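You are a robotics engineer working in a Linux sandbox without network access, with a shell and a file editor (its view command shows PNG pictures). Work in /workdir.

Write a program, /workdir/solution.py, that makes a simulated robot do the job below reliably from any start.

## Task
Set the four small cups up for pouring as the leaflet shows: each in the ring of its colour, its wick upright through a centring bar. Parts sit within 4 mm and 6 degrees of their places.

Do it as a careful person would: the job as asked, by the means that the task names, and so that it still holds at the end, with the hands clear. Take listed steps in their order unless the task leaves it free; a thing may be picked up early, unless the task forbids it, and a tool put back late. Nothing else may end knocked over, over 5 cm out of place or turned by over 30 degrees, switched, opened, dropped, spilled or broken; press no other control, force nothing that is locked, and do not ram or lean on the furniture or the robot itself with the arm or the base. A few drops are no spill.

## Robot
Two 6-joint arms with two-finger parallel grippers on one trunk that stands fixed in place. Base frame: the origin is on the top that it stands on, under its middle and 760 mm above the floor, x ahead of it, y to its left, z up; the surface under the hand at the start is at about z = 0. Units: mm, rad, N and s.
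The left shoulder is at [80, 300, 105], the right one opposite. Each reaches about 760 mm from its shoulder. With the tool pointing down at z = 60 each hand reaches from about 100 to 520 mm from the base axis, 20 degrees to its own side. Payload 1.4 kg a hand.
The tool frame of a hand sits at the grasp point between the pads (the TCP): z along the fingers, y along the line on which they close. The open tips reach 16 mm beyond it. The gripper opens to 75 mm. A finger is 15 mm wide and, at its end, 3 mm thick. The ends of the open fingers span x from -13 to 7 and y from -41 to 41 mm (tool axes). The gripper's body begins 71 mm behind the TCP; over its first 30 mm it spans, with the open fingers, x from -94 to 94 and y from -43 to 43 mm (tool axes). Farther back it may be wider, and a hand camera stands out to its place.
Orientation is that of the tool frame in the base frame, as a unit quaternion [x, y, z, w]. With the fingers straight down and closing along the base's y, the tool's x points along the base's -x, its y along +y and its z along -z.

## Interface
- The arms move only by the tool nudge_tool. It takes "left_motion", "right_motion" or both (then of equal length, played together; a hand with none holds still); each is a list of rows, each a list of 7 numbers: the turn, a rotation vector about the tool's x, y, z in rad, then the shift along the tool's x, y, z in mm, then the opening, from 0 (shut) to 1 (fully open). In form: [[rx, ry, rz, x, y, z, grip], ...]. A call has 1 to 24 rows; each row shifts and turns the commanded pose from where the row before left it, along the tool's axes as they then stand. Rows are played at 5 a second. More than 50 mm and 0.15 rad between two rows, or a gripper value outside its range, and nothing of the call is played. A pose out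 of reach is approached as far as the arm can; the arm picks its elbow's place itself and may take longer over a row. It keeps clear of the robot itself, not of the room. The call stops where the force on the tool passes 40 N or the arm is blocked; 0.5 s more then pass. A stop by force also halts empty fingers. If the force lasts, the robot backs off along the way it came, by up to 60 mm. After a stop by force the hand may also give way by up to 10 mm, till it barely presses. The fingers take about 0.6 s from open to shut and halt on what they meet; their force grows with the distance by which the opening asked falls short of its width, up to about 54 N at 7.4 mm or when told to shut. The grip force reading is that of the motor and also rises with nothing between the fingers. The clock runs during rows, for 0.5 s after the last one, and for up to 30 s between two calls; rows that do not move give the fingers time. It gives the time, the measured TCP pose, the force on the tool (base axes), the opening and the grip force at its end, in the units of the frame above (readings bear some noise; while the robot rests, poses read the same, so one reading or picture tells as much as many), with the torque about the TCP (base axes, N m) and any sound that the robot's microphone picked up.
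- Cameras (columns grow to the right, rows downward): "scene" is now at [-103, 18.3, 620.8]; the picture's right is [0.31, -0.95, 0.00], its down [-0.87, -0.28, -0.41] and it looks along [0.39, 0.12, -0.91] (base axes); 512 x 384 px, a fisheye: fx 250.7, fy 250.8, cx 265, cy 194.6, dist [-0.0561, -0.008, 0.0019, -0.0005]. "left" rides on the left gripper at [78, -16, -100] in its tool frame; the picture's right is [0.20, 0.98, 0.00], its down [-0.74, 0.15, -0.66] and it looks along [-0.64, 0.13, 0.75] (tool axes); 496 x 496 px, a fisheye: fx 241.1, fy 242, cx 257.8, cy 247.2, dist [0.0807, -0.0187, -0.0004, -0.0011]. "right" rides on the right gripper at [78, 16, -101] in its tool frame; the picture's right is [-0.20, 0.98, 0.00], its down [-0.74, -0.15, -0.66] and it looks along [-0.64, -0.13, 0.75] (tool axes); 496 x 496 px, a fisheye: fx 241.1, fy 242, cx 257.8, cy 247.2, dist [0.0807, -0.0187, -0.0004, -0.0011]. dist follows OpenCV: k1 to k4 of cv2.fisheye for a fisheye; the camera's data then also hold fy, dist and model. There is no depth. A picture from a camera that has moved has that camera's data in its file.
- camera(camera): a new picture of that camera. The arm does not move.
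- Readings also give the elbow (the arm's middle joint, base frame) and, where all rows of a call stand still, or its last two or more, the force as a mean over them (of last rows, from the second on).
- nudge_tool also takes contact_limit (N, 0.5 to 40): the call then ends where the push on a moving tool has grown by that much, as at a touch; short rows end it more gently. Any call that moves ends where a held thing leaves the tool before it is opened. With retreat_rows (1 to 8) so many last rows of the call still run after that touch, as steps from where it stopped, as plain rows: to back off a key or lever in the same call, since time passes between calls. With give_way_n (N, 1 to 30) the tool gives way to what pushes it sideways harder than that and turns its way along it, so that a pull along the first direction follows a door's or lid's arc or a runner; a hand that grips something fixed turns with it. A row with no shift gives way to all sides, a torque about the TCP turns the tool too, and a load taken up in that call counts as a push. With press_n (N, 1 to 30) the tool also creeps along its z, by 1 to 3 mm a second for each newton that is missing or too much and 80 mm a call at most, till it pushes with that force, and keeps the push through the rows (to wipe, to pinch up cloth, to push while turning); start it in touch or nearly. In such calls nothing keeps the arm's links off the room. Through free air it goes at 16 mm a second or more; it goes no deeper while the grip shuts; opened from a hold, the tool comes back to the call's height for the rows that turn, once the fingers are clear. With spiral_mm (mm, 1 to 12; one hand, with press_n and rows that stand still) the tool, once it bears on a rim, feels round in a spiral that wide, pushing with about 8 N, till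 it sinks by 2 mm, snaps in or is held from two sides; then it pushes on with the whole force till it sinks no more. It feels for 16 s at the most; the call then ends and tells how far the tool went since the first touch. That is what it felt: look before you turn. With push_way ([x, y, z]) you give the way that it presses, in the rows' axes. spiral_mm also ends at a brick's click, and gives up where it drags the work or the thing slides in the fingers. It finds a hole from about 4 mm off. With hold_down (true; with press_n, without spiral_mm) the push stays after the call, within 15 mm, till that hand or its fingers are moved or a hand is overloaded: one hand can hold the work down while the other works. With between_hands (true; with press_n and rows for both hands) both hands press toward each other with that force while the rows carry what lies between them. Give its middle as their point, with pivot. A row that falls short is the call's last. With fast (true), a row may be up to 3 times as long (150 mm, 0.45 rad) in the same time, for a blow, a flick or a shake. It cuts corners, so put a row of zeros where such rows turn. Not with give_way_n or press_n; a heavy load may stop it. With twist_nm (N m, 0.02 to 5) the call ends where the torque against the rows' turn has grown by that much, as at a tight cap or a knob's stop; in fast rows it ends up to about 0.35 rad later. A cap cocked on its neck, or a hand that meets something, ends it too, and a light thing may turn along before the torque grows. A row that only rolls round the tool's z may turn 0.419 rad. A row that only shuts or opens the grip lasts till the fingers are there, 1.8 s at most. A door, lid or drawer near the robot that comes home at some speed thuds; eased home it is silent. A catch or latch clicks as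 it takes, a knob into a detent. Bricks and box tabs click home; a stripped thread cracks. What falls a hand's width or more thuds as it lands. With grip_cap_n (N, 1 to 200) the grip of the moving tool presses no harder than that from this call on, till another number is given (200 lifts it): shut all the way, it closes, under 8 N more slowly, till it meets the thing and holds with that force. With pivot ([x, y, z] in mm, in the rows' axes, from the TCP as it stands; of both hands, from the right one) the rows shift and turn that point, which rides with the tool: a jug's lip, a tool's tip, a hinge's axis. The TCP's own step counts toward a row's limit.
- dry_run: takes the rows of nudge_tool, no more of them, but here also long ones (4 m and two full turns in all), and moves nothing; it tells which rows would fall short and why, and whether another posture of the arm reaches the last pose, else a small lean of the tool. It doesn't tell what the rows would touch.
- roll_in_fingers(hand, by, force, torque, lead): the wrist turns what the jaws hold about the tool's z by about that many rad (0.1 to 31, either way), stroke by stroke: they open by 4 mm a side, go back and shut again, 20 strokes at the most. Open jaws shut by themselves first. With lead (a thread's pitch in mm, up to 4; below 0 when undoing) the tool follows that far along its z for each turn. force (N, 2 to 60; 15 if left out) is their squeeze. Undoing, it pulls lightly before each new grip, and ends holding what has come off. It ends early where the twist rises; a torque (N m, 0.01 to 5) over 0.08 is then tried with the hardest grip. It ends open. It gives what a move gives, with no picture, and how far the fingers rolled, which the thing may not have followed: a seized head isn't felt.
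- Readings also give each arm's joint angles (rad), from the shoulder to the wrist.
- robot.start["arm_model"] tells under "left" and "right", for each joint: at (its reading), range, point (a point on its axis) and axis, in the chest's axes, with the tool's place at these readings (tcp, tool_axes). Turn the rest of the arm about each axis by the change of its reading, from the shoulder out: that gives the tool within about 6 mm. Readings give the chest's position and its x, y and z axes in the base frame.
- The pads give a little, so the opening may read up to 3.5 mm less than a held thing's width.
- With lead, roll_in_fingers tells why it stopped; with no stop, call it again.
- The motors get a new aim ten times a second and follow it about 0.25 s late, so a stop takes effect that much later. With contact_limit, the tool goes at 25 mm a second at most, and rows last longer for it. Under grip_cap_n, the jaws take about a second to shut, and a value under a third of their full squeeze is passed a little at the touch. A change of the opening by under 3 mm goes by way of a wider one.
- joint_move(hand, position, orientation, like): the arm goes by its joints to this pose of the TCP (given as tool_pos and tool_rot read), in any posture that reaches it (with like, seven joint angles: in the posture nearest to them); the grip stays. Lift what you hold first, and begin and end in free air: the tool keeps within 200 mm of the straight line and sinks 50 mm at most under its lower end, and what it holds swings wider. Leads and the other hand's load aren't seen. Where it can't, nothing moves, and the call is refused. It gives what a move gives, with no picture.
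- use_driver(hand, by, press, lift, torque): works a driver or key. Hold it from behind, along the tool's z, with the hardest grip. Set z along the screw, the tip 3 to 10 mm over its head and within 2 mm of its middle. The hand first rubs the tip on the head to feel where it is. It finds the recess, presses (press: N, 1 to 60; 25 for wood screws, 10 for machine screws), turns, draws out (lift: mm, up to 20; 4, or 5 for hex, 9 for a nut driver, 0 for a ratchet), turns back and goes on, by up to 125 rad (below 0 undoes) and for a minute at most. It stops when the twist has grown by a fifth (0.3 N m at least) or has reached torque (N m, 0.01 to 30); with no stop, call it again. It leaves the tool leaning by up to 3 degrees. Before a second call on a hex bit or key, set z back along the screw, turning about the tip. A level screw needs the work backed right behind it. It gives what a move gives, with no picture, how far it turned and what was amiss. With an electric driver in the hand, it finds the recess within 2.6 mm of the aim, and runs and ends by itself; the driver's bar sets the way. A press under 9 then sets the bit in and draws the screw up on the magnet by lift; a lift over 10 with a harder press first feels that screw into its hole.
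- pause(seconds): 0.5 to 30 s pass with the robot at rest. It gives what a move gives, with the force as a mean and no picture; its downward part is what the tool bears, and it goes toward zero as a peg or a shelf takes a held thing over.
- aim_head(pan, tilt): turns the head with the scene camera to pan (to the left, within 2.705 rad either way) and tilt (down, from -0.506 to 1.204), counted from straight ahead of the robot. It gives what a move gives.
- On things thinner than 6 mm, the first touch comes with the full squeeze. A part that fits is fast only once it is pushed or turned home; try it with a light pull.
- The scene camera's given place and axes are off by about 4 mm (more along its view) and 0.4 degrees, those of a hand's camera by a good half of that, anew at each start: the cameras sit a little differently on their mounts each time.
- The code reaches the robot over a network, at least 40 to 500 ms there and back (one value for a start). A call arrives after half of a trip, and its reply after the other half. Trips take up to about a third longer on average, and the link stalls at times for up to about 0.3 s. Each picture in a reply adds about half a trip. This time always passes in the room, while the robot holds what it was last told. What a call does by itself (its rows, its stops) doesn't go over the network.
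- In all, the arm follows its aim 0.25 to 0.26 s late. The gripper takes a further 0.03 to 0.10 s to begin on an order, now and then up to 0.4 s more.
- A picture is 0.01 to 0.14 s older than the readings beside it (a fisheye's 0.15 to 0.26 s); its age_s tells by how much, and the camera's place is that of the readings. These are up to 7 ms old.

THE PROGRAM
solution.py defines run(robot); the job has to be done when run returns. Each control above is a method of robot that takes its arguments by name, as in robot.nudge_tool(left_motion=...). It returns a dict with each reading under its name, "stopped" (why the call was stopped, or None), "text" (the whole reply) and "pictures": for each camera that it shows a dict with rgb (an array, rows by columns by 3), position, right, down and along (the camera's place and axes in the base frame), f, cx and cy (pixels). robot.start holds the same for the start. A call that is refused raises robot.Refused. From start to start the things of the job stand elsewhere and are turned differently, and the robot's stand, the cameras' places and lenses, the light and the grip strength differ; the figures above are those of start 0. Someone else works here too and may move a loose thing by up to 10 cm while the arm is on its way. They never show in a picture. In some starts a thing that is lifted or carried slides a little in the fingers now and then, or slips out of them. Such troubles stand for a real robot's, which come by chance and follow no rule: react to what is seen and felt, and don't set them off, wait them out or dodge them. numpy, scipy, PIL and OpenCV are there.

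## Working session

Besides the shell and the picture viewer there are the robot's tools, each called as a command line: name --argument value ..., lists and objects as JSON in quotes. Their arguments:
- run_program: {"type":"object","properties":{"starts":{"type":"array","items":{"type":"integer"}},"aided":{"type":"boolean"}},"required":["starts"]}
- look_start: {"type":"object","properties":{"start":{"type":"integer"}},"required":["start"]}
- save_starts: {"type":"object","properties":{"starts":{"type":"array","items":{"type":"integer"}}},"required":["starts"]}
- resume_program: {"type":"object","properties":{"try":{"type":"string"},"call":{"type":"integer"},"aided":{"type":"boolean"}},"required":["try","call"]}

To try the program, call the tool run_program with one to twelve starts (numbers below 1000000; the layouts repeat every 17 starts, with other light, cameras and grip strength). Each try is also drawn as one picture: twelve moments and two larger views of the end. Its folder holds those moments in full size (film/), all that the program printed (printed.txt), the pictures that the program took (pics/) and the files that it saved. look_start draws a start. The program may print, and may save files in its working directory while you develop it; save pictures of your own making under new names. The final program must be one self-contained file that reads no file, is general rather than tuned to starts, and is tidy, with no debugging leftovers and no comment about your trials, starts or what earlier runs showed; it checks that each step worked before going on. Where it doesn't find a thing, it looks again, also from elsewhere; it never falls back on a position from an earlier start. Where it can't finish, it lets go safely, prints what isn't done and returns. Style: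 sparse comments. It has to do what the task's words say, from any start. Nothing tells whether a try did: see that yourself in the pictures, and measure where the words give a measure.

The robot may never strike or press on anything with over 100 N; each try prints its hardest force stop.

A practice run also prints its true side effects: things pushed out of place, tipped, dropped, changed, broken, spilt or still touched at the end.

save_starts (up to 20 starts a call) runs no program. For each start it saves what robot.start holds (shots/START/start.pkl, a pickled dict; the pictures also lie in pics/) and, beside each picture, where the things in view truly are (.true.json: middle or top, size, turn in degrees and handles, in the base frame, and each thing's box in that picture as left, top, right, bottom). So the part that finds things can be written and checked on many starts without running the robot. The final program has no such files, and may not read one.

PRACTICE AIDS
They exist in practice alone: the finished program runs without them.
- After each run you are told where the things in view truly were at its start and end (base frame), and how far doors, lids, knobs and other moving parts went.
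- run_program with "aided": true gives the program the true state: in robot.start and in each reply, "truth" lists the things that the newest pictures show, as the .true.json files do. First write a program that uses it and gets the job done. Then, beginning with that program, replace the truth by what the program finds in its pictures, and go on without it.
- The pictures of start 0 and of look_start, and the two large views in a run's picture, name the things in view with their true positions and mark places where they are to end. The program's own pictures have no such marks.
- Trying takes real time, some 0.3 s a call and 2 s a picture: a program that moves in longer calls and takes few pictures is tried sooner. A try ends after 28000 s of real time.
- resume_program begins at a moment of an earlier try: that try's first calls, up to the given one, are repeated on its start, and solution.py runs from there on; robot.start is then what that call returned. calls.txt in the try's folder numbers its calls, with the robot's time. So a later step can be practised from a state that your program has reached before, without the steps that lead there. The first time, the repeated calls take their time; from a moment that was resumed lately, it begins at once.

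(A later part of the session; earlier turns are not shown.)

View /workdir/dev/ov0.png

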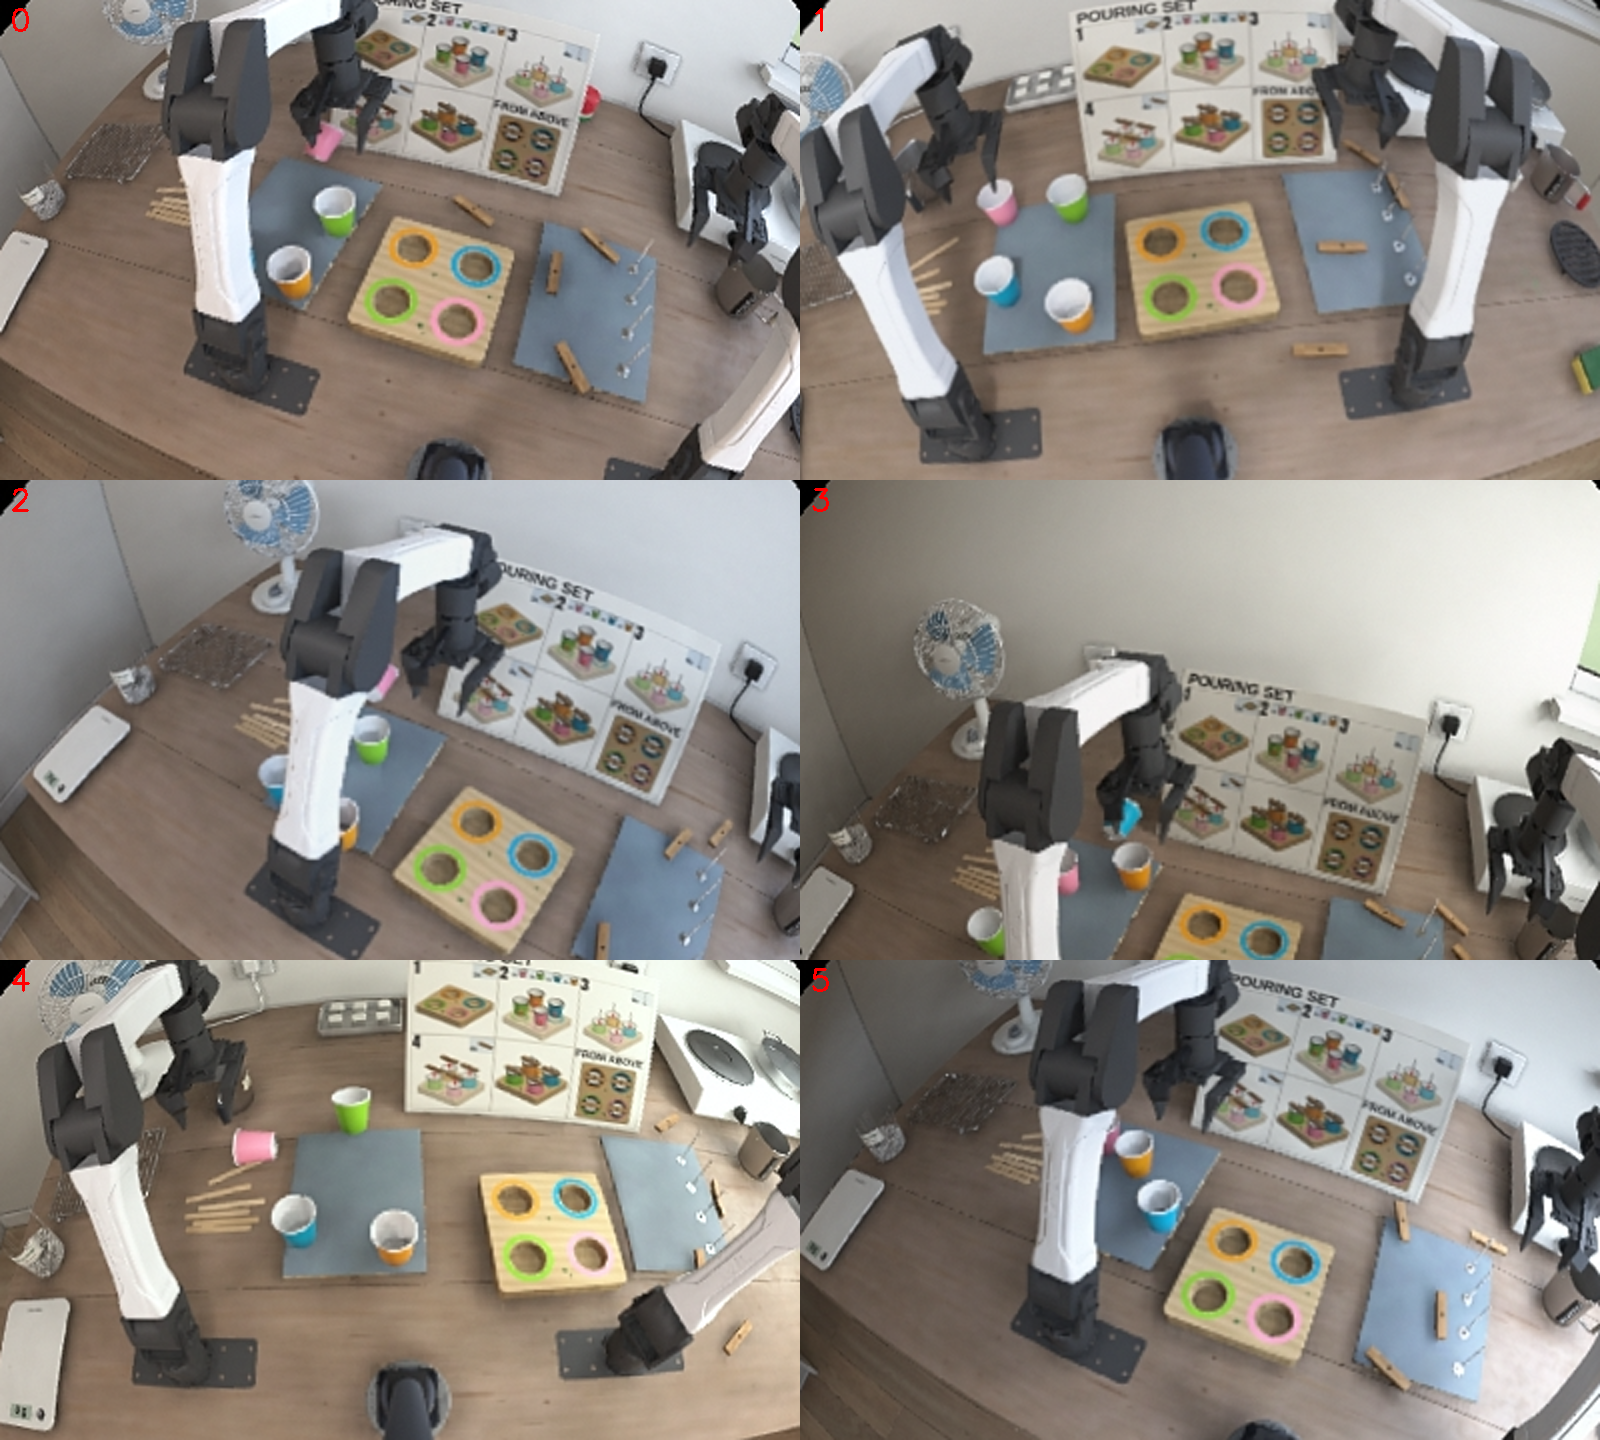

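View /workdir/dev/ov1.png

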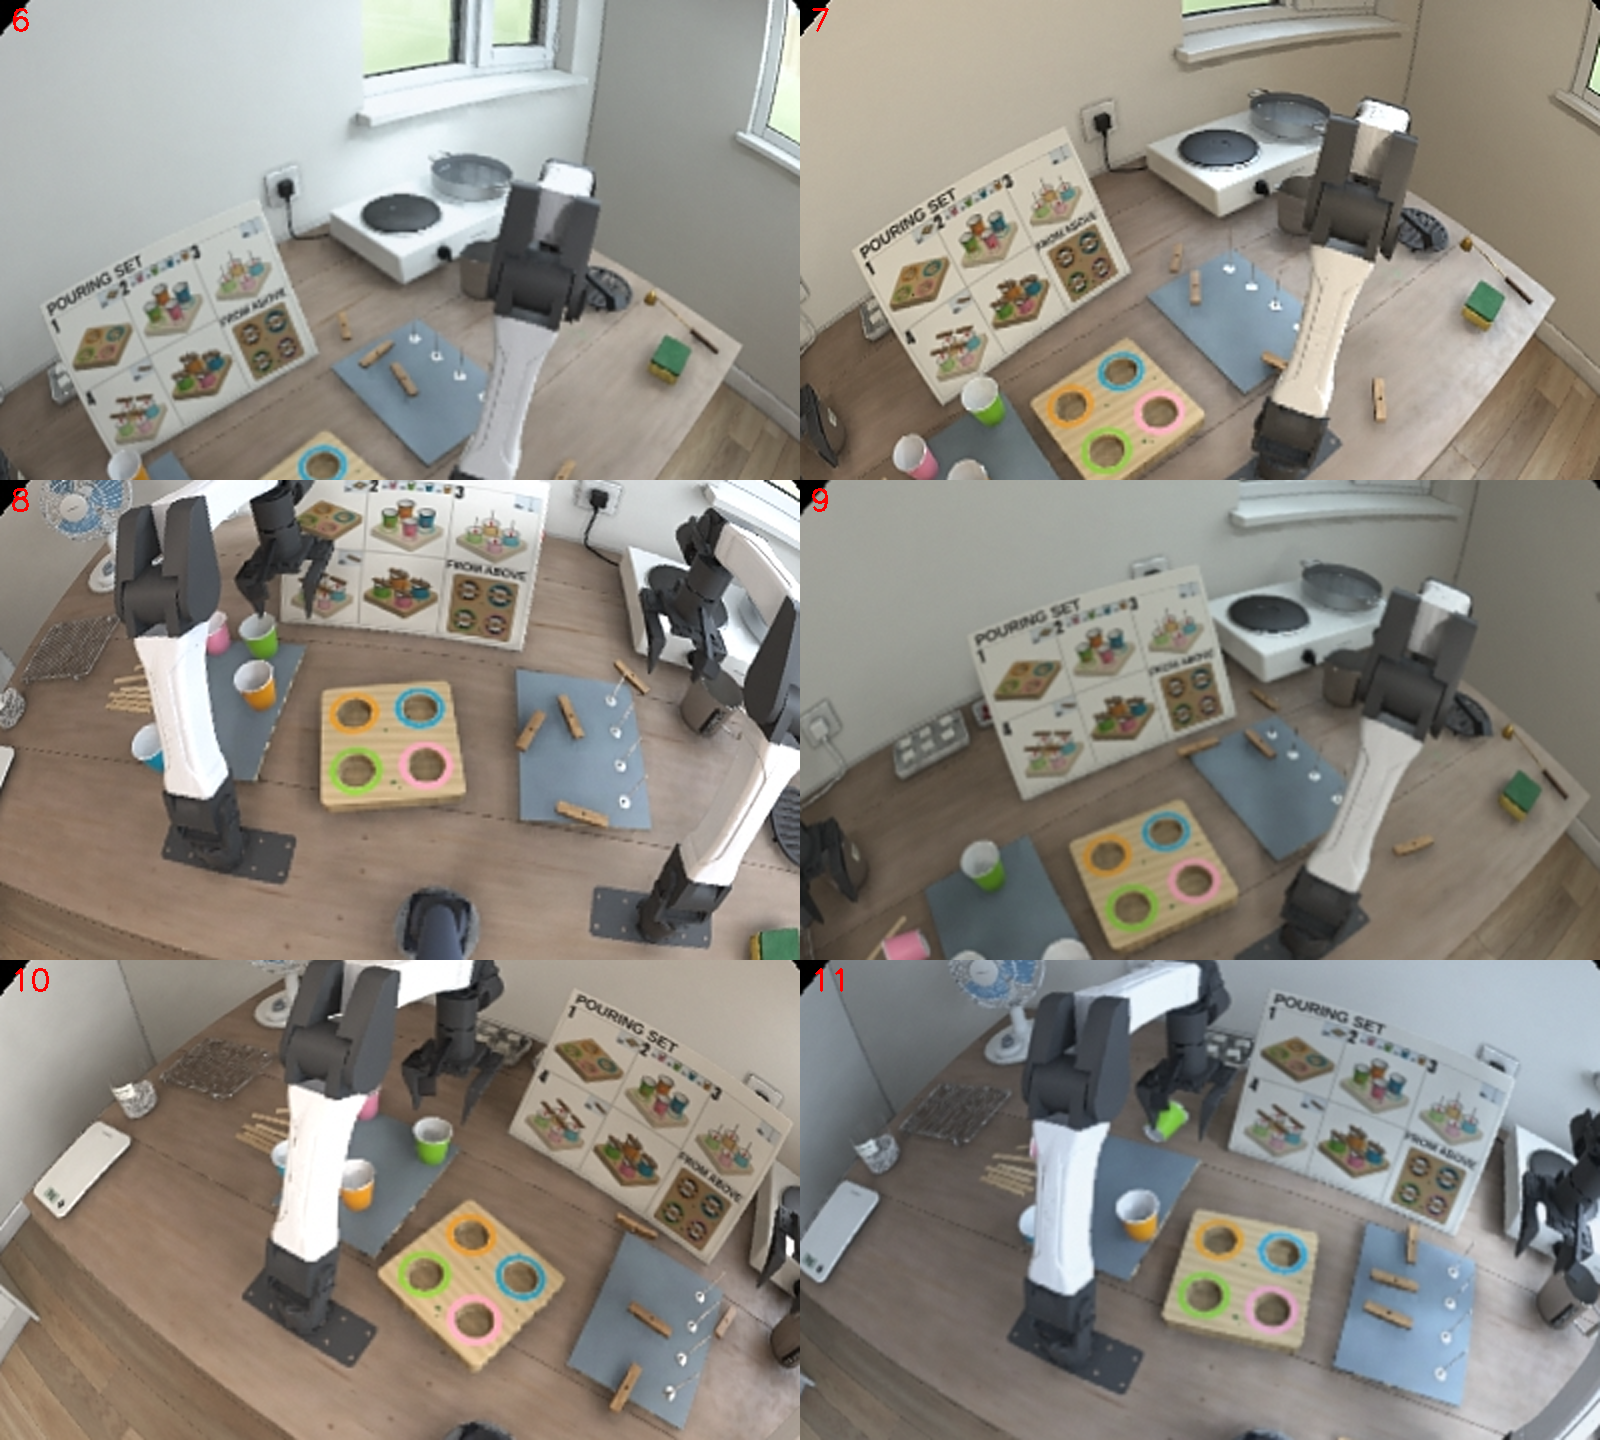

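View /workdir/dev/ov2.png

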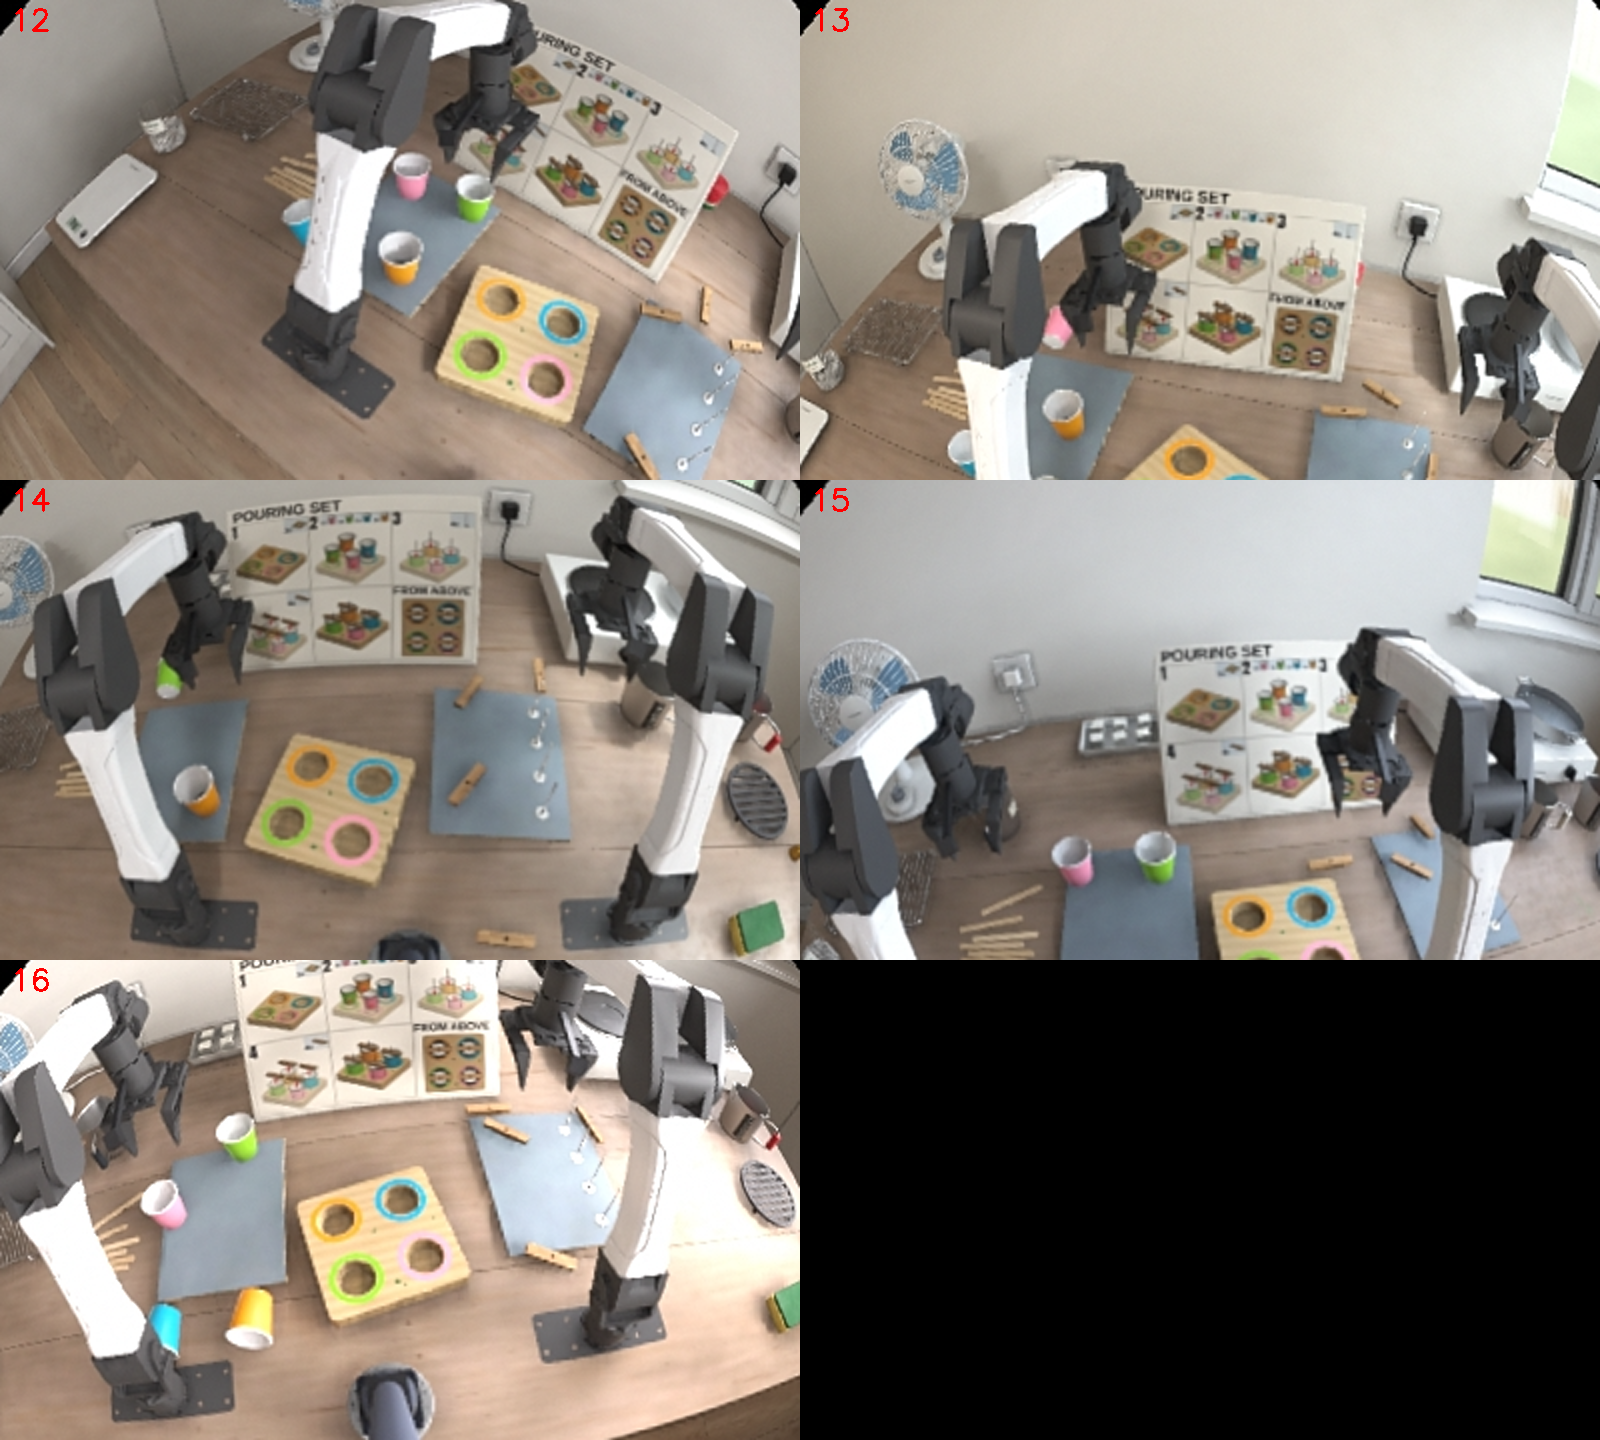

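```bash
cd /workdir; cat > dev/base.py <<'E'
import numpy as np, cv2, pickle, json
from scipy.spatial.transform import Rotation as Rot

def rv(v): return Rot.from_rotvec(v).as_matrix()
def unit(v):
    v=np.asarray(v,float); return v/np.linalg.norm(v,axis=-1,keepdims=True)
def pose(R,p):
    T=np.eye(4); T[:3,:3]=R; T[:3,3]=p; return T
def read_pose(r,h): return pose(Rot.from_quat(r[h+'_tool_rot']).as_matrix(), r[h+'_tool_pos'])
DOWN=np.diag([-1.,1,-1])
def tool_R(yaw,pitch=0,roll=0):
    return rv([0,0,np.radians(yaw)])@rv([0,-np.radians(pitch),0])@DOWN@rv([0,0,np.radians(roll)])
class Kin:
    def __init__(s,start,h):
        m=start['arm_model'][h]; k=[0,1,3,4,5,6]
        c=np.array(start['chest position'],float)
        s.at=np.array(m['at'])[k]; s.rng=np.array(m['range'])[k]
        s.pt=np.array(m['point'])[k]+c; s.ax=unit(np.array(m['axis'])[k])
        U,_,V=np.linalg.svd(np.array(m['tool_axes']).T)
        s.T0=pose(U@V,np.array(m['tcp'])+c)
    def fk(s,q,jac=False):
        T=np.eye(4); P=[];A=[]
        for i in range(6):
            P.append(T[:3,:3]@s.pt[i]+T[:3,3]); A.append(T[:3,:3]@s.ax[i])
            R=cv2.Rodrigues(s.ax[i]*(q[i]-s.at[i]))[0]
            T=T@pose(R,s.pt[i]-R@s.pt[i])
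        T=T@s.T0
        if not jac: return T
        P=np.array(P);A=np.array(A)
        return T,np.vstack([np.cross(A,T[:3,3]-P).T,A.T]),P
    def ik(s,T,q0=None):
        q=np.array(s.at if q0 is None else q0,float)
        for it in range(60):
            F,J,_=s.fk(q,True)
            e=np.r_[T[:3,3]-F[:3,3],200*cv2.Rodrigues(T[:3,:3]@F[:3,:3].T)[0].ravel()]
            if np.linalg.norm(e)<0.02: break
            J[3:]*=200
            d=np.linalg.solve(J.T@J+25*np.eye(6),J.T@e)
            q+=d*min(1,0.4/np.abs(d).max())
        m=np.min(np.r_[q-s.rng[:,0],s.rng[:,1]-q])
        return q,(m if np.linalg.norm(e)<0.5 else -9)
def cam_T(p): 
    U,_,V=np.linalg.svd(np.array([p['right'],p['down'],p['along']]).T)
    return pose(U@V,p['position'])
def project(p,X,T=None):
    T=cam_T(p) if T is None else T
    c=(np.asarray(X,float)-T[:3,3])@T[:3,:3]
    r=np.hypot(c[...,0],c[...,1])+1e-9; t=np.arctan2(r,c[...,2]); k=p['dist']; t2=t*t
    d=t*(1+t2*(k[0]+t2*(k[1]+t2*(k[2]+t2*k[3]))))/r
    return np.stack([p['cx']+p['f']*d*c[...,0],p['cy']+p['fy']*d*c[...,1]],-1)
def rays(p,uv,T=None):
    T=cam_T(p) if T is None else T
    uv=np.asarray(uv,float); x=(uv[...,0]-p['cx'])/p['f']; y=(uv[...,1]-p['cy'])/p['fy']
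    d=np.hypot(x,y)+1e-9; t=d.copy(); k=p['dist']
    for _ in range(10):
        t2=t*t; t=d/(1+t2*(k[0]+t2*(k[1]+t2*(k[2]+t2*k[3]))))
    s=np.sin(t)/d
    return np.stack([x*s,y*s,np.cos(t)],-1)@T[:3,:3].T
def on_z(p,uv,z,T=None):
    T=cam_T(p) if T is None else T
    r=rays(p,uv,T); return T[:3,3]+r*((z-T[2,3])/r[...,2])[...,None]
def ortho(p,z,x0,x1,y0,y1,res,T=None):
    xs=np.arange(x1,x0,-res); ys=np.arange(y1,y0,-res)
    X,Y=np.meshgrid(xs,ys,indexing='ij')
    uv=project(p,np.stack([X,Y,X*0+z],-1),T).astype(np.float32)
    return cv2.remap(p['rgb'],uv[...,0],uv[...,1],cv2.INTER_CUBIC)
E
cat > dev/t1.py <<'E'
from base import *
d=pickle.load(open('../shots/0/start.pkl','rb'))
K=Kin(d,'left')
np.set_printoptions(precision=2,suppress=True,linewidth=200)
q=np.array([0,0,np.pi/2,0,np.pi/2,0]);T,J,P=K.fk(q,True);print(T,P,J[3:].T)
for pitch in (-20,0,15,30,45,60,90):
    print('pitch',pitch)
    for r in range(100,660,50):
        zs=[z for z in range(0,500,10) if K.ik(pose(tool_R(0,pitch),[60+r,300,z]))[1]>0.03]
        print(r,(min(zs),max(zs)) if zs else None,end='; ')
    print()
for s in (0,1,4,8):
    d=pickle.load(open(f'../shots/{s}/start.pkl','rb'))
    for h in ('left','right'):
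        print(s,h,(np.linalg.inv(read_pose(d,h))@cam_T(d['pictures'][h]))[:3].ravel(), [d['pictures'][h][k] for k in ('f','fy','cx','cy','dist')])
    print(d['pictures']['scene']['position'],d['head pan, tilt'],d['pictures']['scene']['f'], d['right_tool_pos'], d['left_tool_pos'],d['chest position'])
E
cd dev; python t1.py
```

```text
[[  0.     0.     1.   565.29]
 [ -0.     1.    -0.   299.91]
 [ -1.    -0.     0.   385.19]
 [  0.     0.     0.     1.  ]] [[ 60.   299.9   64.2 ]
 [ 80.   299.92 105.1 ]
 [ 79.94 299.84 369.12]
 [324.97 299.91 429.19]
 [398.97 299.95 468.7 ]
 [434.27 299.93 429.21]] [[ 0.  0. -1.]
 [ 0.  1.  0.]
 [ 0.  1.  0.]
 [ 0.  1.  0.]
 [-0.  0.  1.]
 [-1.  0. -0.]]
pitch -20
100 (0, 110); 150 (0, 110); 200 (0, 100); 250 (0, 90); 300 (0, 60); 350 (0, 10); 400 None; 450 None; 500 None; 550 None; 600 None; 650 None; 
pitch 0
100 (0, 140); 150 (0, 160); 200 (0, 170); 250 (0, 170); 300 (0, 160); 350 (0, 140); 400 (0, 100); 450 (0, 40); 500 None; 550 None; 600 None; 650 None; 
pitch 15
100 (0, 170); 150 (0, 200); 200 (0, 220); 250 (0, 230); 300 (0, 230); 350 (0, 210); 400 (0, 190); 450 (0, 150); 500 (0, 90); 550 None; 600 None; 650 None; 
pitch 30
100 (0, 210); 150 (0, 250); 200 (0, 280); 250 (0, 290); 300 (0, 300); 350 (0, 290); 400 (0, 270); 450 (0, 250); 500 (0, 200); 550 (0, 130); 600 (0, 10); 650 None; 
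pitch 45
100 (70, 270); 150 (0, 320); 200 (0, 350); 250 (0, 360); 300 (0, 370); 350 (0, 370); 400 (0, 350); 450 (0, 330); 500 (0, 290); 550 (0, 240); 600 (0, 170); 650 (0, 60); 
pitch 60
100 (170, 360); 150 (110, 400); 200 (40, 430); 250 (30, 440); 300 (0, 440); 350 (0, 440); 400 (0, 420); 450 (0, 400); 500 (0, 370); 550 (0, 330); 600 (0, 280); 650 (0, 210); 
pitch 90
100 (310, 490); 150 (280, 490); 200 (230, 490); 250 (160, 490); 300 (150, 490); 350 (90, 490); 400 (80, 490); 450 (60, 490); 500 (30, 490); 550 (0, 480); 600 (0, 450); 650 (0, 400); 
0 left [   0.2    -0.74   -0.64   78.36    0.98    0.15    0.13  -16.19   -0.     -0.66    0.75 -100.28] [241.1, 242.0, 257.8, 247.2, array([ 0.08, -0.02, -0.  , -0.  ])]
0 right [  -0.2    -0.74   -0.64   78.6     0.98   -0.15   -0.13   16.34    0.     -0.66    0.75 -100.13] [241.1, 242.0, 257.8, 247.2, array([ 0.08, -0.02, -0.  , -0.  ])]
[-103.    18.3  620.8] [0.311, 1.152] 250.7 [399.3, -292.4, 122.9] [399.9, 292.8, 115.8] [-0.0, -0.1, 105.1]
1 left [   0.2    -0.74   -0.64   78.43    0.98    0.15    0.13  -16.38    0.     -0.66    0.75 -100.36] [241.1, 242.0, 257.8, 247.2, array([ 0.08, -0.02, -0.  , -0.  ])]
1 right [  -0.2    -0.74   -0.64   77.69    0.98   -0.15   -0.13   15.54    0.     -0.66    0.75 -100.46] [241.1, 242.0, 257.8, 247.2, array([ 0.08, -0.02, -0.  , -0.  ])]
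[-102.9   -6.8  618.9] [-0.119, 1.185] 250.7 [401.2, -292.9, 122.7] [400.4, 292.4, 116.1] [0.1, -0.2, 104.9]
4 left [   0.2    -0.74   -0.64   78.15    0.98    0.15    0.13  -16.12   -0.     -0.66    0.75 -100.33] [241.1, 242.0, 257.8, 247.2, array([ 0.08, -0.02, -0.  , -0.  ])]
4 right [  -0.21   -0.74   -0.64   78.44    0.98   -0.15   -0.14   16.24    0.     -0.66    0.75 -100.33] [241.1, 242.0, 257.8, 247.2, array([ 0.08, -0.02, -0.  , -0.  ])]
[-103.7   -1.2  618. ] [-0.021, 1.201] 250.7 [187.5, -629.5, 115.9] [399.9, 292.9, 117.9] [-0.0, 0.2, 105.0]
8 left [   0.2    -0.74   -0.64   78.33    0.98    0.15    0.13  -16.58   -0.     -0.66    0.75 -100.2 ] [241.1, 242.0, 257.8, 247.2, array([ 0.08, -0.02, -0.  , -0.  ])]
8 right [  -0.2    -0.74   -0.64   77.64    0.98   -0.15   -0.14   16.6     0.     -0.66    0.75 -100.38] [241.1, 242.0, 257.8, 247.2, array([ 0.08, -0.02, -0.  , -0.  ])]
[-104.6   10.1  618. ] [0.18, 1.201] 250.7 [398.9, -291.9, 122.7] [398.6, 292.4, 115.3] [0.0, -0.1, 105.0]
```

```bash
cd /workdir; cat > dev/ex_common.py <<'E'
np.set_printoptions(precision=2,suppress=True,linewidth=200)
class X:
    def __init__(s,robot):
        s.r=robot; s.last=robot.start; s.log=[]
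        s.cmd={h:read_pose(robot.start,h) for h in ('left','right')}
        s.g={'left':1.,'right':1.}
    def keep(s,name,r):
        s.log.append((name,r)); s.last=r
        return r
    def move(s,h,T,g=None,step=30,hold=1,rel_meas=False,**kw):
        A=read_pose(s.last,h) if rel_meas else s.cmd[h]
        if g is not None: s.g[h]=g
        w=Rot.from_matrix(A[:3,:3].T@T[:3,:3]).as_rotvec(); d=T[:3,3]-A[:3,3]
        n=int(max(1,np.ceil(np.linalg.norm(d)/step),np.ceil(np.linalg.norm(w)/0.14)))
        rows=[[*map(float,w/n),*map(float,(A[:3,:3]@rv(w*i/n)).T@d/n),s.g[h]] for i in range(n)]+[[0]*6+[s.g[h]]]*hold
        for i in range(0,len(rows),24):
            r=s.keep('move',s.r.nudge_tool(**{h+'_motion':rows[i:i+24]},**kw))
        s.cmd[h]=T.copy(); M=read_pose(r,h)
        print(h,'t',r['time_s'],'cmd',T[:3,3],'err',M[:3,3]-T[:3,3],np.degrees(Rot.from_matrix(M[:3,:3]@T[:3,:3].T).as_rotvec()),'F',r[h+'_ft_force'],'w',r[h+'_width'],r[h+'_gripper_force'],r['stopped'],list(r.get('pictures',{})))
        return r
    def cam(s,c):
        r=s.r.camera(camera=c); s.log.append(('cam',r)); return r['pictures'][c]
    def save(s):
        pickle.dump(s.log,open('log.pkl','wb'))
E
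cat > dev/ex1.py <<'E'
def run(robot):
    x=X(robot)
    r=x.move('left',x.cmd['left'].copy(),hold=3); print(r['text'])
    x.move('left',x.cmd['left'].copy(),hold=3)
    x.move('left',pose(tool_R(0,30),[400,290,220]))
    x.move('left',pose(tool_R(0,20),[420,200,190]))
    print(x.cam('left').keys()); print(x.log[-1][1].keys())
    x.move('left',pose(tool_R(0,30),[450,180,170]))
    x.move('left',pose(tool_R(0,30),[450,60,170]))
    x.move('left',pose(tool_R(0,20),[470,60,110]))
    x.move('left',pose(tool_R(0,20),[470,180,110]))
    x.move('left',pose(tool_R(0,0),[280,93,120]))
    x.move('left',pose(tool_R(0,0),[300,93,70]))
    x.move('left',pose(tool_R(0,0),[300,93,140]))
    x.move('left',pose(tool_R(0,0),[322,265,110]))
    x.move('right',pose(tool_R(0,10),[340,-70,150]))
    x.move('right',pose(tool_R(0,0),[360,-70,45]))
    x.move('right',pose(tool_R(0,0),[380,-70,35]))
    x.move('right',pose(tool_R(0,0),[380,-70,130]))
    x.move('right',pose(tool_R(0,0),[340,-198,125]))
    x.move('right',pose(tool_R(0,0),[340,-198,125]),g=0,hold=4)
    x.save()
E
cat dev/base.py dev/ex_common.py dev/ex1.py > solution.py
```

```text
(no output)
```

run_program --starts '[0]' --aided true

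```text
start 0: the program ran to its end; ended at 29 s after 19 calls; force stops 0; side effects: none; picture: runs/003_start0/film.png
truly, at the start (base frame, mm): pouring jig middle [256.0, 93.0, 14.0], turned -91.0 degrees; small casting cup middle [201.0, 283.0, 40.0], turned 160.0 degrees; short waxed wick middle [220.0, -198.0, 52.0], turned -90.0 degrees; wick centring bar middle [197.0, -121.0, 15.0], turned -139.0 degrees; small casting cup middle [207.0, 380.0, 40.0], turned 94.0 degrees; short waxed wick middle [280.0, -198.0, 52.0], turned -90.0 degrees; wick centring bar middle [340.0, -70.0, 15.0], turned -179.0 degrees; small casting cup middle [322.0, 265.0, 40.0], turned -161.0 degrees; short waxed wick middle [340.0, -198.0, 52.0], turned -90.0 degrees; wick centring bar middle [421.0, 75.0, 6.0], turned 63.0 degrees; small casting cup middle [477.0, 359.0, 35.0], turned -140.0 degrees; short waxed wick middle [400.0, -198.0, 52.0], turned -90.0 degrees; wick centring bar middle [420.0, -135.0, 15.0], turned 58.0 degrees; steel wax pitcher middle [413.0, -426.0, 48.0], turned 60.0 degrees; casting cup board middle [309.0, 345.0, 5.0], turned -96.0 degrees; left hot plate heat dial middle [523.0, -395.0, 43.0], turned to 210.0 degrees (shut 210.0, open 0.0)
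truly, at the end (base frame, mm): pouring jig middle [256.0, 93.0, 14.0], turned -91.0 degrees; small casting cup middle [201.0, 283.0, 40.0], turned 160.0 degrees; short waxed wick middle [220.0, -198.0, 52.0], turned -90.0 degrees; wick centring bar middle [197.0, -121.0, 15.0], turned -139.0 degrees; small casting cup middle [207.0, 380.0, 40.0], turned 94.0 degrees; short waxed wick middle [280.0, -198.0, 52.0], turned -90.0 degrees; wick centring bar middle [340.0, -70.0, 15.0], turned -179.0 degrees; small casting cup middle [322.0, 265.0, 40.0], turned -161.0 degrees; short waxed wick middle [340.0, -198.0, 52.0], turned -90.0 degrees; wick centring bar middle [421.0, 75.0, 6.0], turned 63.0 degrees; small casting cup middle [477.0, 359.0, 35.0], turned -140.0 degrees; short waxed wick middle [400.0, -198.0, 52.0], turned -90.0 degrees; wick centring bar middle [420.0, -135.0, 15.0], turned 58.0 degrees; wick bar board middle [310.0, -140.0, 5.0], turned -90.0 degrees; casting cup board middle [309.0, 345.0, 5.0], turned -96.0 degrees; steel wax pitcher middle [413.0, -426.0, 48.0], turned 60.0 degrees
truly, parts that move: left hot plate heat dial turns from 210 (shut) to 0 (open) degrees: 210 at the start, 210 to 210 on the way, 210 at the end
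ht_mean force: [0.07, 0.12, 0.24]
right_torque: [-0.01, 0.02, -0.04]
right_width: 74.9
right_gripper_force: 0.1
right_joint angles: [0.01, 0.445, 0.0, 1.288, 1.414, 1.548, 0.016]
right_elbow: [194.3, -296.5, 342.2]
left joints allow a turn about the tool's z of: [2.094, -2.094]
chest position: [-0.0, -0.1, 105.1]
chest axes: [[1.0, 0.0, 0.0], [0.0, 1.0, 0.0], [0.0, 0.0, 1.0]]
head pan, tilt: [0.311, 1.152]
left t 2.7 cmd [399.9 292.8 115.8] err [ 0.1 -0.3  0. ] [ 0.   -0.11  0.  ] F [-1.1, 0.8, -0.4] w 74.8 0.1 None []
left t 4.3 cmd [400. 290. 220.] err [-2.3  0.2 -1. ] [-0.57  1.18 -0.51] F [2.6, 0.4, 4.0] w 74.8 0.1 None []
left t 5.9 cmd [420. 200. 190.] err [-1.7 -1.5 -0.2] [-0.9  -0.98 -0.86] F [-3.5, 1.6, -3.6] w 74.8 0.0 None []
dict_keys(['position', 'right', 'down', 'along', 'f', 'cx', 'cy', 'fy', 'dist', 'model', 'age_s', 'rgb'])
dict_keys(['stopped', 'text', 'taken', 'truth', 'pictures'])
left t 7.1 cmd [450. 180. 170.] err [-3.7 -0.8 -3.5] [ 0.15  1.87 -0.55] F [5.2, -0.8, 2.6] w 74.8 0.1 None []
left t 8.7 cmd [450.  60. 170.] err [-2.  -1.8  3.2] [-1.04 -0.49 -0.99] F [-4.6, 4.3, -2.6] w 74.8 0.1 None []
left t 10.1 cmd [470.  60. 110.] err [ 1.9 -1.1  3.4] [ 0.01 -1.68  0.58] F [-7.1, 3.6, -3.1] w 74.8 0.1 None []
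left t 11.6 cmd [470. 180. 110.] err [ -2.7   2.8 -11.4] [1.44 1.81 1.07] F [5.3, -2.0, 1.9] w 74.8 0.0 None []
left t 13.8 cmd [280.  93. 120.] err [ 9.3 -4.  -6.2] [ 0.57 -1.03 -0.69] F [4.2, -2.4, 0.9] w 74.8 0.0 None []
left t 15.0 cmd [300.  93.  70.] err [-0.5 -0.7  6.2] [ 0.57 -0.8   0.46] F [-0.7, -1.1, 2.0] w 74.8 0.0 None []
left t 16.4 cmd [300.  93. 140.] err [ 2.  -1.  -6.6] [ 0.57 -0.69  0.34] F [-3.2, 1.0, -2.5] w 74.8 0.0 None []
left t 18.3 cmd [322. 265. 110.] err [-0.6  2.7 -2.2] [1.15 1.49 0.92] F [4.1, -0.9, 2.0] w 74.8 0.0 None []
right t 20.7 cmd [340. -70. 150.] err [-2.9  1.1  3. ] [1.41 0.36 0.93] F [-4.2, -4.3, -3.6] w 74.9 0.0 None []
right t 22.2 cmd [360. -70.  45.] err [ 0.1 -1.7  8.6] [-0.92 -1.03 -0.46] F [-1.3, 0.1, 1.6] w 74.9 0.1 None []
right t 23.2 cmd [380. -70.  35.] err [-6.  -5.2  3.1] [-1.38  0.23 -0.57] F [-5.6, -3.1, -0.7] w 74.9 0.1 None []
right t 24.6 cmd [380. -70. 130.] err [ 5.4  1.1 -4.7] [ 0.34 -2.41 -0.57] F [-5.5, -2.7, -3.6] w 74.9 0.0 None []
right t 26.4 cmd [ 340. -198.  125.] err [ -1.2  -3.1 -11.2] [-1.6   1.37 -0.69] F [4.2, 1.9, 1.3] w 74.9 0.0 None []
right t 28.5 cmd [ 340. -198.  125.] err [ -0.4  -2.6 -12.7] [-1.49  1.15 -0.34] F [4.6, 2.4, 1.9] w 0.1 38.6 None []
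```

```bash
cd /workdir; head -c 1800 runs/003_start0/printed.txt; ls runs/003_start0; cat > dev/ex1.py <<'E'
def run(robot):
    x=X(robot)
    print(robot.dry_run(left_motion=[[0,0,0,0,0,0,1],[0,0,0,-500,0,0,1]]))
    def m(h,T,**k):
        x.move(h,T,hold=2,**k); x.cam(h)
    m('left',pose(tool_R(0,30),[400,290,220]))
    m('left',pose(tool_R(0,20),[420,200,190]))
    m('left',pose(tool_R(0,30),[480,180,170]))
    m('left',pose(tool_R(0,30),[480,60,170]))
    m('left',pose(tool_R(0,20),[480,60,110]))
    m('left',pose(tool_R(0,20),[480,180,110]))
    m('left',pose(tool_R(0,0),[280,93,120]))
    m('left',pose(tool_R(0,0),[300,93,70]))
    m('left',pose(tool_R(0,0),[300,93,140]))
    m('left',pose(tool_R(0,0),[322,265,110]))
    m('right',pose(tool_R(0,10),[340,-70,150]))
    m('right',pose(tool_R(0,0),[360,-70,45]))
    m('right',pose(tool_R(0,0),[380,-70,35]))
    m('right',pose(tool_R(0,0),[380,-70,130]))
    m('right',pose(tool_R(0,0),[340,-198,135]))
    m('right',pose(tool_R(0,0),[340,-198,135]),g=0)
    T=pose(tool_R(0,0),[340,-250,150])
    r=robot.joint_move(hand='right',position=list(T[:3,3]),orientation=list(Rot.from_matrix(T[:3,:3]).as_quat())); print(r['text'])
    x.save()
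E
cat dev/base.py dev/ex_common.py dev/ex1.py > solution.py
```

```text
left t 1.4 cmd [399.9 292.8 115.8] err [ 0.1 -0.3  0. ] [ 0.   -0.11  0.  ] F [-0.2, -0.7, -0.6] w 74.8 0.1 None []
time_s: 1.4
left_tool_pos: [400.0, 292.5, 115.8]
left_tool_rot: [-0.002, 1.0, -0.009, 0.002]
left_ft_force: [-0.2, -0.7, -0.6]
left_mean force: [-0.15, -0.03, 0.16]
left_torque: [0.01, -0.01, -0.03]
left_width: 74.8
left_gripper_force: 0.1
left_joint angles: [0.012, 0.435, 0.0, 1.33, 1.374, 1.553, 0.016]
left_elbow: [187.2, 299.2, 347.4]
right_tool_pos: [399.4, -292.0, 122.9]
right_tool_rot: [0.003, 1.0, 0.011, -0.004]
right_ft_force: [-0.4, 0.6, 0.2]
right_mean force: [0.07, 0.12, 0.24]
right_torque: [-0.01, 0.02, -0.04]
right_width: 74.9
right_gripper_force: 0.1
right_joint angles: [0.01, 0.445, 0.0, 1.288, 1.414, 1.548, 0.016]
right_elbow: [194.3, -296.5, 342.2]
left joints allow a turn about the tool's z of: [2.094, -2.094]
chest position: [-0.0, -0.1, 105.1]
chest axes: [[1.0, 0.0, 0.0], [0.0, 1.0, 0.0], [0.0, 0.0, 1.0]]
head pan, tilt: [0.311, 1.152]
left t 2.7 cmd [399.9 292.8 115.8] err [ 0.1 -0.3  0. ] [ 0.   -0.11  0.  ] F [-1.1, 0.8, -0.4] w 74.8 0.1 None []
left t 4.3 cmd [400. 290. 220.] err [-2.3  0.2 -1. ] [-0.57  1.18 -0.51] F [2.6, 0.4, 4.0] w 74.8 0.1 None []
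left t 5.9 cmd [420. 200. 190.] err [-1.7 -1.5 -0.2] [-0.9  -0.98 -0.86] F [-3.5, 1.6, -3.6] w 74.8 0.0 None []
dict_keys(['position', 'right', 'down', 'along', 'f', 'cx', 'cy', 'fy', 'dist', 'model', 'age_s', 'rgb'])
dict_keys(['stopped', 'text', 'taken', 'truth', 'pictures'])
left t 7.1 cmd [450. 180. 170.] err [-3.7 -0.8 -3.5] [ 0.15  1.87 -0.55] F [5.2, -0.8, 2.6] w 74.8 0.1 None []
left t 8.7 cmd [450.  60. 170.] err [-2.  -1.8  3.2] [-1.04 -0.49 -0.99] F [-4.6, 4.3, -2.6] w 74.8 0.1 None []
left t 10.1 cmd [470.  60. 110.] err [ 1.9 -1.1  3.4] [ 0.01 -1.68  0.58] F [-7.1, 3.6, calls.txt
film
film.png
log.pkl
pics
printed.txt
solution.py
```

run_program --starts '[0]' --aided true

```text
start 0: the program ran to its end; ended at 31 s after 34 calls; force stops 0; side effects: none; picture: runs/004_start0/film.png
truly, at the start (base frame, mm): pouring jig middle [256.0, 93.0, 14.0], turned -91.0 degrees; small casting cup middle [201.0, 283.0, 40.0], turned 160.0 degrees; short waxed wick middle [220.0, -198.0, 52.0], turned -90.0 degrees; wick centring bar middle [197.0, -121.0, 15.0], turned -139.0 degrees; small casting cup middle [207.0, 380.0, 40.0], turned 94.0 degrees; short waxed wick middle [280.0, -198.0, 52.0], turned -90.0 degrees; wick centring bar middle [340.0, -70.0, 15.0], turned -179.0 degrees; small casting cup middle [322.0, 265.0, 40.0], turned -161.0 degrees; short waxed wick middle [340.0, -198.0, 52.0], turned -90.0 degrees; wick centring bar middle [421.0, 75.0, 6.0], turned 63.0 degrees; small casting cup middle [477.0, 359.0, 35.0], turned -140.0 degrees; short waxed wick middle [400.0, -198.0, 52.0], turned -90.0 degrees; wick centring bar middle [420.0, -135.0, 15.0], turned 58.0 degrees; steel wax pitcher middle [413.0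, -426.0, 48.0], turned 60.0 degrees; casting cup board middle [309.0, 345.0, 5.0], turned -96.0 degrees; left hot plate heat dial middle [523.0, -395.0, 43.0], turned to 210.0 degrees (shut 210.0, open 0.0)
truly, at the end (base frame, mm): pouring jig middle [256.0, 93.0, 14.0], turned -91.0 degrees; small casting cup middle [201.0, 283.0, 40.0], turned 160.0 degrees; short waxed wick middle [220.0, -198.0, 52.0], turned -90.0 degrees; wick centring bar middle [197.0, -121.0, 15.0], turned -139.0 degrees; small casting cup middle [207.0, 380.0, 40.0], turned 94.0 degrees; short waxed wick middle [280.0, -198.0, 52.0], turned -90.0 degrees; wick centring bar middle [340.0, -70.0, 15.0], turned -179.0 degrees; small casting cup middle [322.0, 265.0, 40.0], turned -161.0 degrees; short waxed wick middle [340.0, -198.0, 52.0], turned -90.0 degrees; wick centring bar middle [421.0, 75.0, 6.0], turned 63.0 degrees; small casting cup middle [477.0, 359.0, 35.0], turned -140.0 degrees; short waxed wick middle [400.0, -198.0, 52.0], turned -90.0 degrees; wick centring bar middle [420.0, -135.0, 15.0], turned 58.0 degrees; casting cup board middle [309.0, 345.0, 5.0], turned -96.0 degrees; wick bar board middle [310.0, -140.0, 5.0], turned -90.0 degrees; steel wax pitcher middle [413.0, -426.0, 48.0], turned 60.0 degrees
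truly, parts that move: left hot plate heat dial turns from 210 (shut) to 0 (open) degrees: 210 at the start, 210 to 210 on the way, 210 at the end
err [-1.2  1.7 -1.5] [-0.38  1.29 -0.34] F [3.2, 0.6, 2.3] w 74.8 0.1 None []
left t 3.8 cmd [420. 200. 190.] err [-0.6 -1.   0.9] [-0.94 -1.09 -0.63] F [-4.5, 2.5, -2.1] w 74.8 0.1 None []
left t 5.4 cmd [480. 180. 170.] err [-7.2  4.1  7. ] [-0.38  0.45 -0.34] F [-1.9, 2.2, 0.0] w 74.8 0.0 None []
left t 7.3 cmd [480.  60. 170.] err [-3.3 -2.4  5.8] [-0.91 -0.63 -0.6 ] F [-6.3, 4.7, -4.0] w 74.8 0.0 None []
left t 8.8 cmd [480.  60. 110.] err [-0.1 -2.3  3.8] [ 0.46 -1.32 -0.62] F [-5.7, 2.4, -2.8] w 74.8 0.1 None []
left t 10.7 cmd [480. 180. 110.] err [-2.   2.  -9.5] [1.24 1.92 0.92] F [5.5, -1.5, 1.7] w 74.8 0.0 None []
left t 13.3 cmd [280.  93. 120.] err [ 8.6  0.3 -6.2] [ 0.46 -1.03 -0.34] F [3.5, -2.9, 1.5] w 74.8 0.0 None []
left t 14.8 cmd [300.  93.  70.] err [-1.6  0.8  6.2] [ 0.46 -1.03  0.57] F [-0.7, -0.5, 1.4] w 74.8 0.0 None []
left t 16.5 cmd [300.  93. 140.] err [ 0.6  0.2 -5.6] [ 0.57 -0.92  0.57] F [-2.6, 1.2, -2.3] w 74.8 0.0 None []
left t 18.8 cmd [322. 265. 110.] err [-2.4 -0.5 -2.9] [1.15 1.6  0.57] F [4.0, -0.9, 1.8] w 74.8 0.0 None []
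right t 21.4 cmd [340. -70. 150.] err [-2.5 -0.1  4.7] [ 1.43 -0.1   0.7 ] F [-3.3, -3.7, -2.4] w 74.9 0.2 None []
right t 23.3 cmd [360. -70.  45.] err [ 0.2 -0.7  9.7] [-0.8  -1.15 -0.34] F [0.4, 0.9, 1.3] w 74.9 0.1 None []
right t 24.6 cmd [380. -70.  35.] err [-7.2 -5.6  1.5] [-1.49  0.46 -0.34] F [-4.2, -1.7, -0.3] w 74.9 0.1 None []
right t 26.1 cmd [380. -70. 130.] err [ 4.8  1.  -5.6] [ 0.23 -2.29 -0.34] F [-5.4, -3.5, -3.1] w 74.9 0.1 None []
right t 28.1 cmd [ 340. -198.  135.] err [ 0.1 -2.2 -9.4] [-1.49  1.26 -0.34] F [5.2, 1.9, 2.6] w 74.9 0.1 None []
right t 29.8 cmd [ 340. -198.  135.] err [ -0.4  -2.4 -10.4] [-1.37  1.03 -0.34] F [4.7, 1.9, 1.8] w 0.0 39.9 None []
time_s: 30.8
left_tool_pos: [319.1, 264.6, 106.9]
left_tool_rot: [-0.004, 1.0, 0.01, -0.013]
left_ft_force: [3.3, -1.9, 1.4]
left_torque: [0.03, 0.06, 0.03]
left_width: 74.8
left_gripper_force: 0.0
left_joint angles: [0.124, 0.154, 0.0, 1.737, 1.279, 1.588, 0.133]
left_elbow: [121.0, 293.2, 368.1]
right_tool_pos: [342.7, -250.2, 137.4]
right_tool_rot: [0.013, 1.0, -0.01, -0.009]
right_ft_force: [-0.5, 0.6, -1.6]
right_torque: [-0.03, -0.1, -0.07]
right_width: 0.0
right_gripper_force: 39.5
right_joint angles: [0.155, 0.243, 0.0, 1.506, 1.412, 1.587, 0.182]
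right_elbow: [140.9, -283.3, 360.5]
chest position: [-0.0, -0.1, 105.1]
chest axes: [[1.0, 0.0, 0.0], [0.0, 1.0, 0.0], [0.0, 0.0, 1.0]]
head pan, tilt: [0.311, 1.152]
```

```bash
cd /workdir; head -c 700 runs/004_start0/printed.txt; ls runs/004_start0/pics | head -60 | tr '\n' ' '; cat > dev/mont.py <<'E'
import sys,cv2,numpy as np,glob
out=sys.argv[1]; cols=int(sys.argv[2]); sc=float(sys.argv[3]); fs=sys.argv[4:]
ims=[]
for f in fs:
    im=cv2.imread(f)
    if 'scene' not in f and 'film' not in f and im.shape[:2]==(496,496): im=im[::-1,::-1].copy()
    im=cv2.resize(im,None,fx=sc,fy=sc,interpolation=cv2.INTER_CUBIC if sc>1 else cv2.INTER_AREA)
    cv2.putText(im,f.split('/')[-1][:-4],(3,14),0,0.5,(0,255,255),1); ims.append(im)
H=max(i.shape[0] for i in ims);W=max(i.shape[1] for i in ims)
ims=[cv2.copyMakeBorder(i,0,H-i.shape[0],0,W-i.shape[1],0) for i in ims]
while len(ims)%cols: ims.append(ims[0]*0)
cv2.imwrite(out,np.vstack([np.hstack(ims[i:i+cols]) for i in range(0,len(ims),cols)]))
E
python dev/mont.py dev/m.png 2 1.7 $(ls runs/004_start0/pics/*left.png | sed -n 3,6p)
```

```text
{'stopped': None, 'text': 'left hand would fall short: row 2 (row 2: joint 4 at its end (1 is at the shoulder); short by 442.0 mm and 0.0 rad; no clear posture reaches the last pose from here)', 'left hand would fall short': 'row 2 (row 2: joint 4 at its end (1 is at the shoulder); short by 442.0 mm and 0.0 rad; no clear posture reaches the last pose from here)', 'truth': [{'name': 'pouring jig', 'centre': [256.0, 93.0, 14.0], 'size': [190.0, 190.0, 28.0], 'yaw': -91.0, 'tilt': 0, 'foot_top_z': [0.0, 28.0]}, {'name': 'small casting cup', 'centre': [201.0, 283.0, 40.0], 'size': [59.0, 59.0, 62.0], 'yaw': 160.0, 'tilt': 0, 'foot_top_z': [9.0, 71.0]}, {'name': 'short waxed wick', 'centre': [220000_left.json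 000_left.png 000_right.json 000_right.png 000_scene.json 000_scene.png 003_left.json 003_left.png 005_left.json 005_left.png 008_left.json 008_left.png 010_left.json 010_left.png 012_left.json 012_left.png 015_left.json 015_left.png 017_left.json 017_left.png 019_left.json 019_left.png 022_left.json 022_left.png 024_left.json 024_left.png 026_right.json 026_right.png 029_right.json 029_right.png 031_right.json 031_right.png 033_right.json 033_right.png 035_right.json 035_right.png 038_right.json 038_right.png 
```

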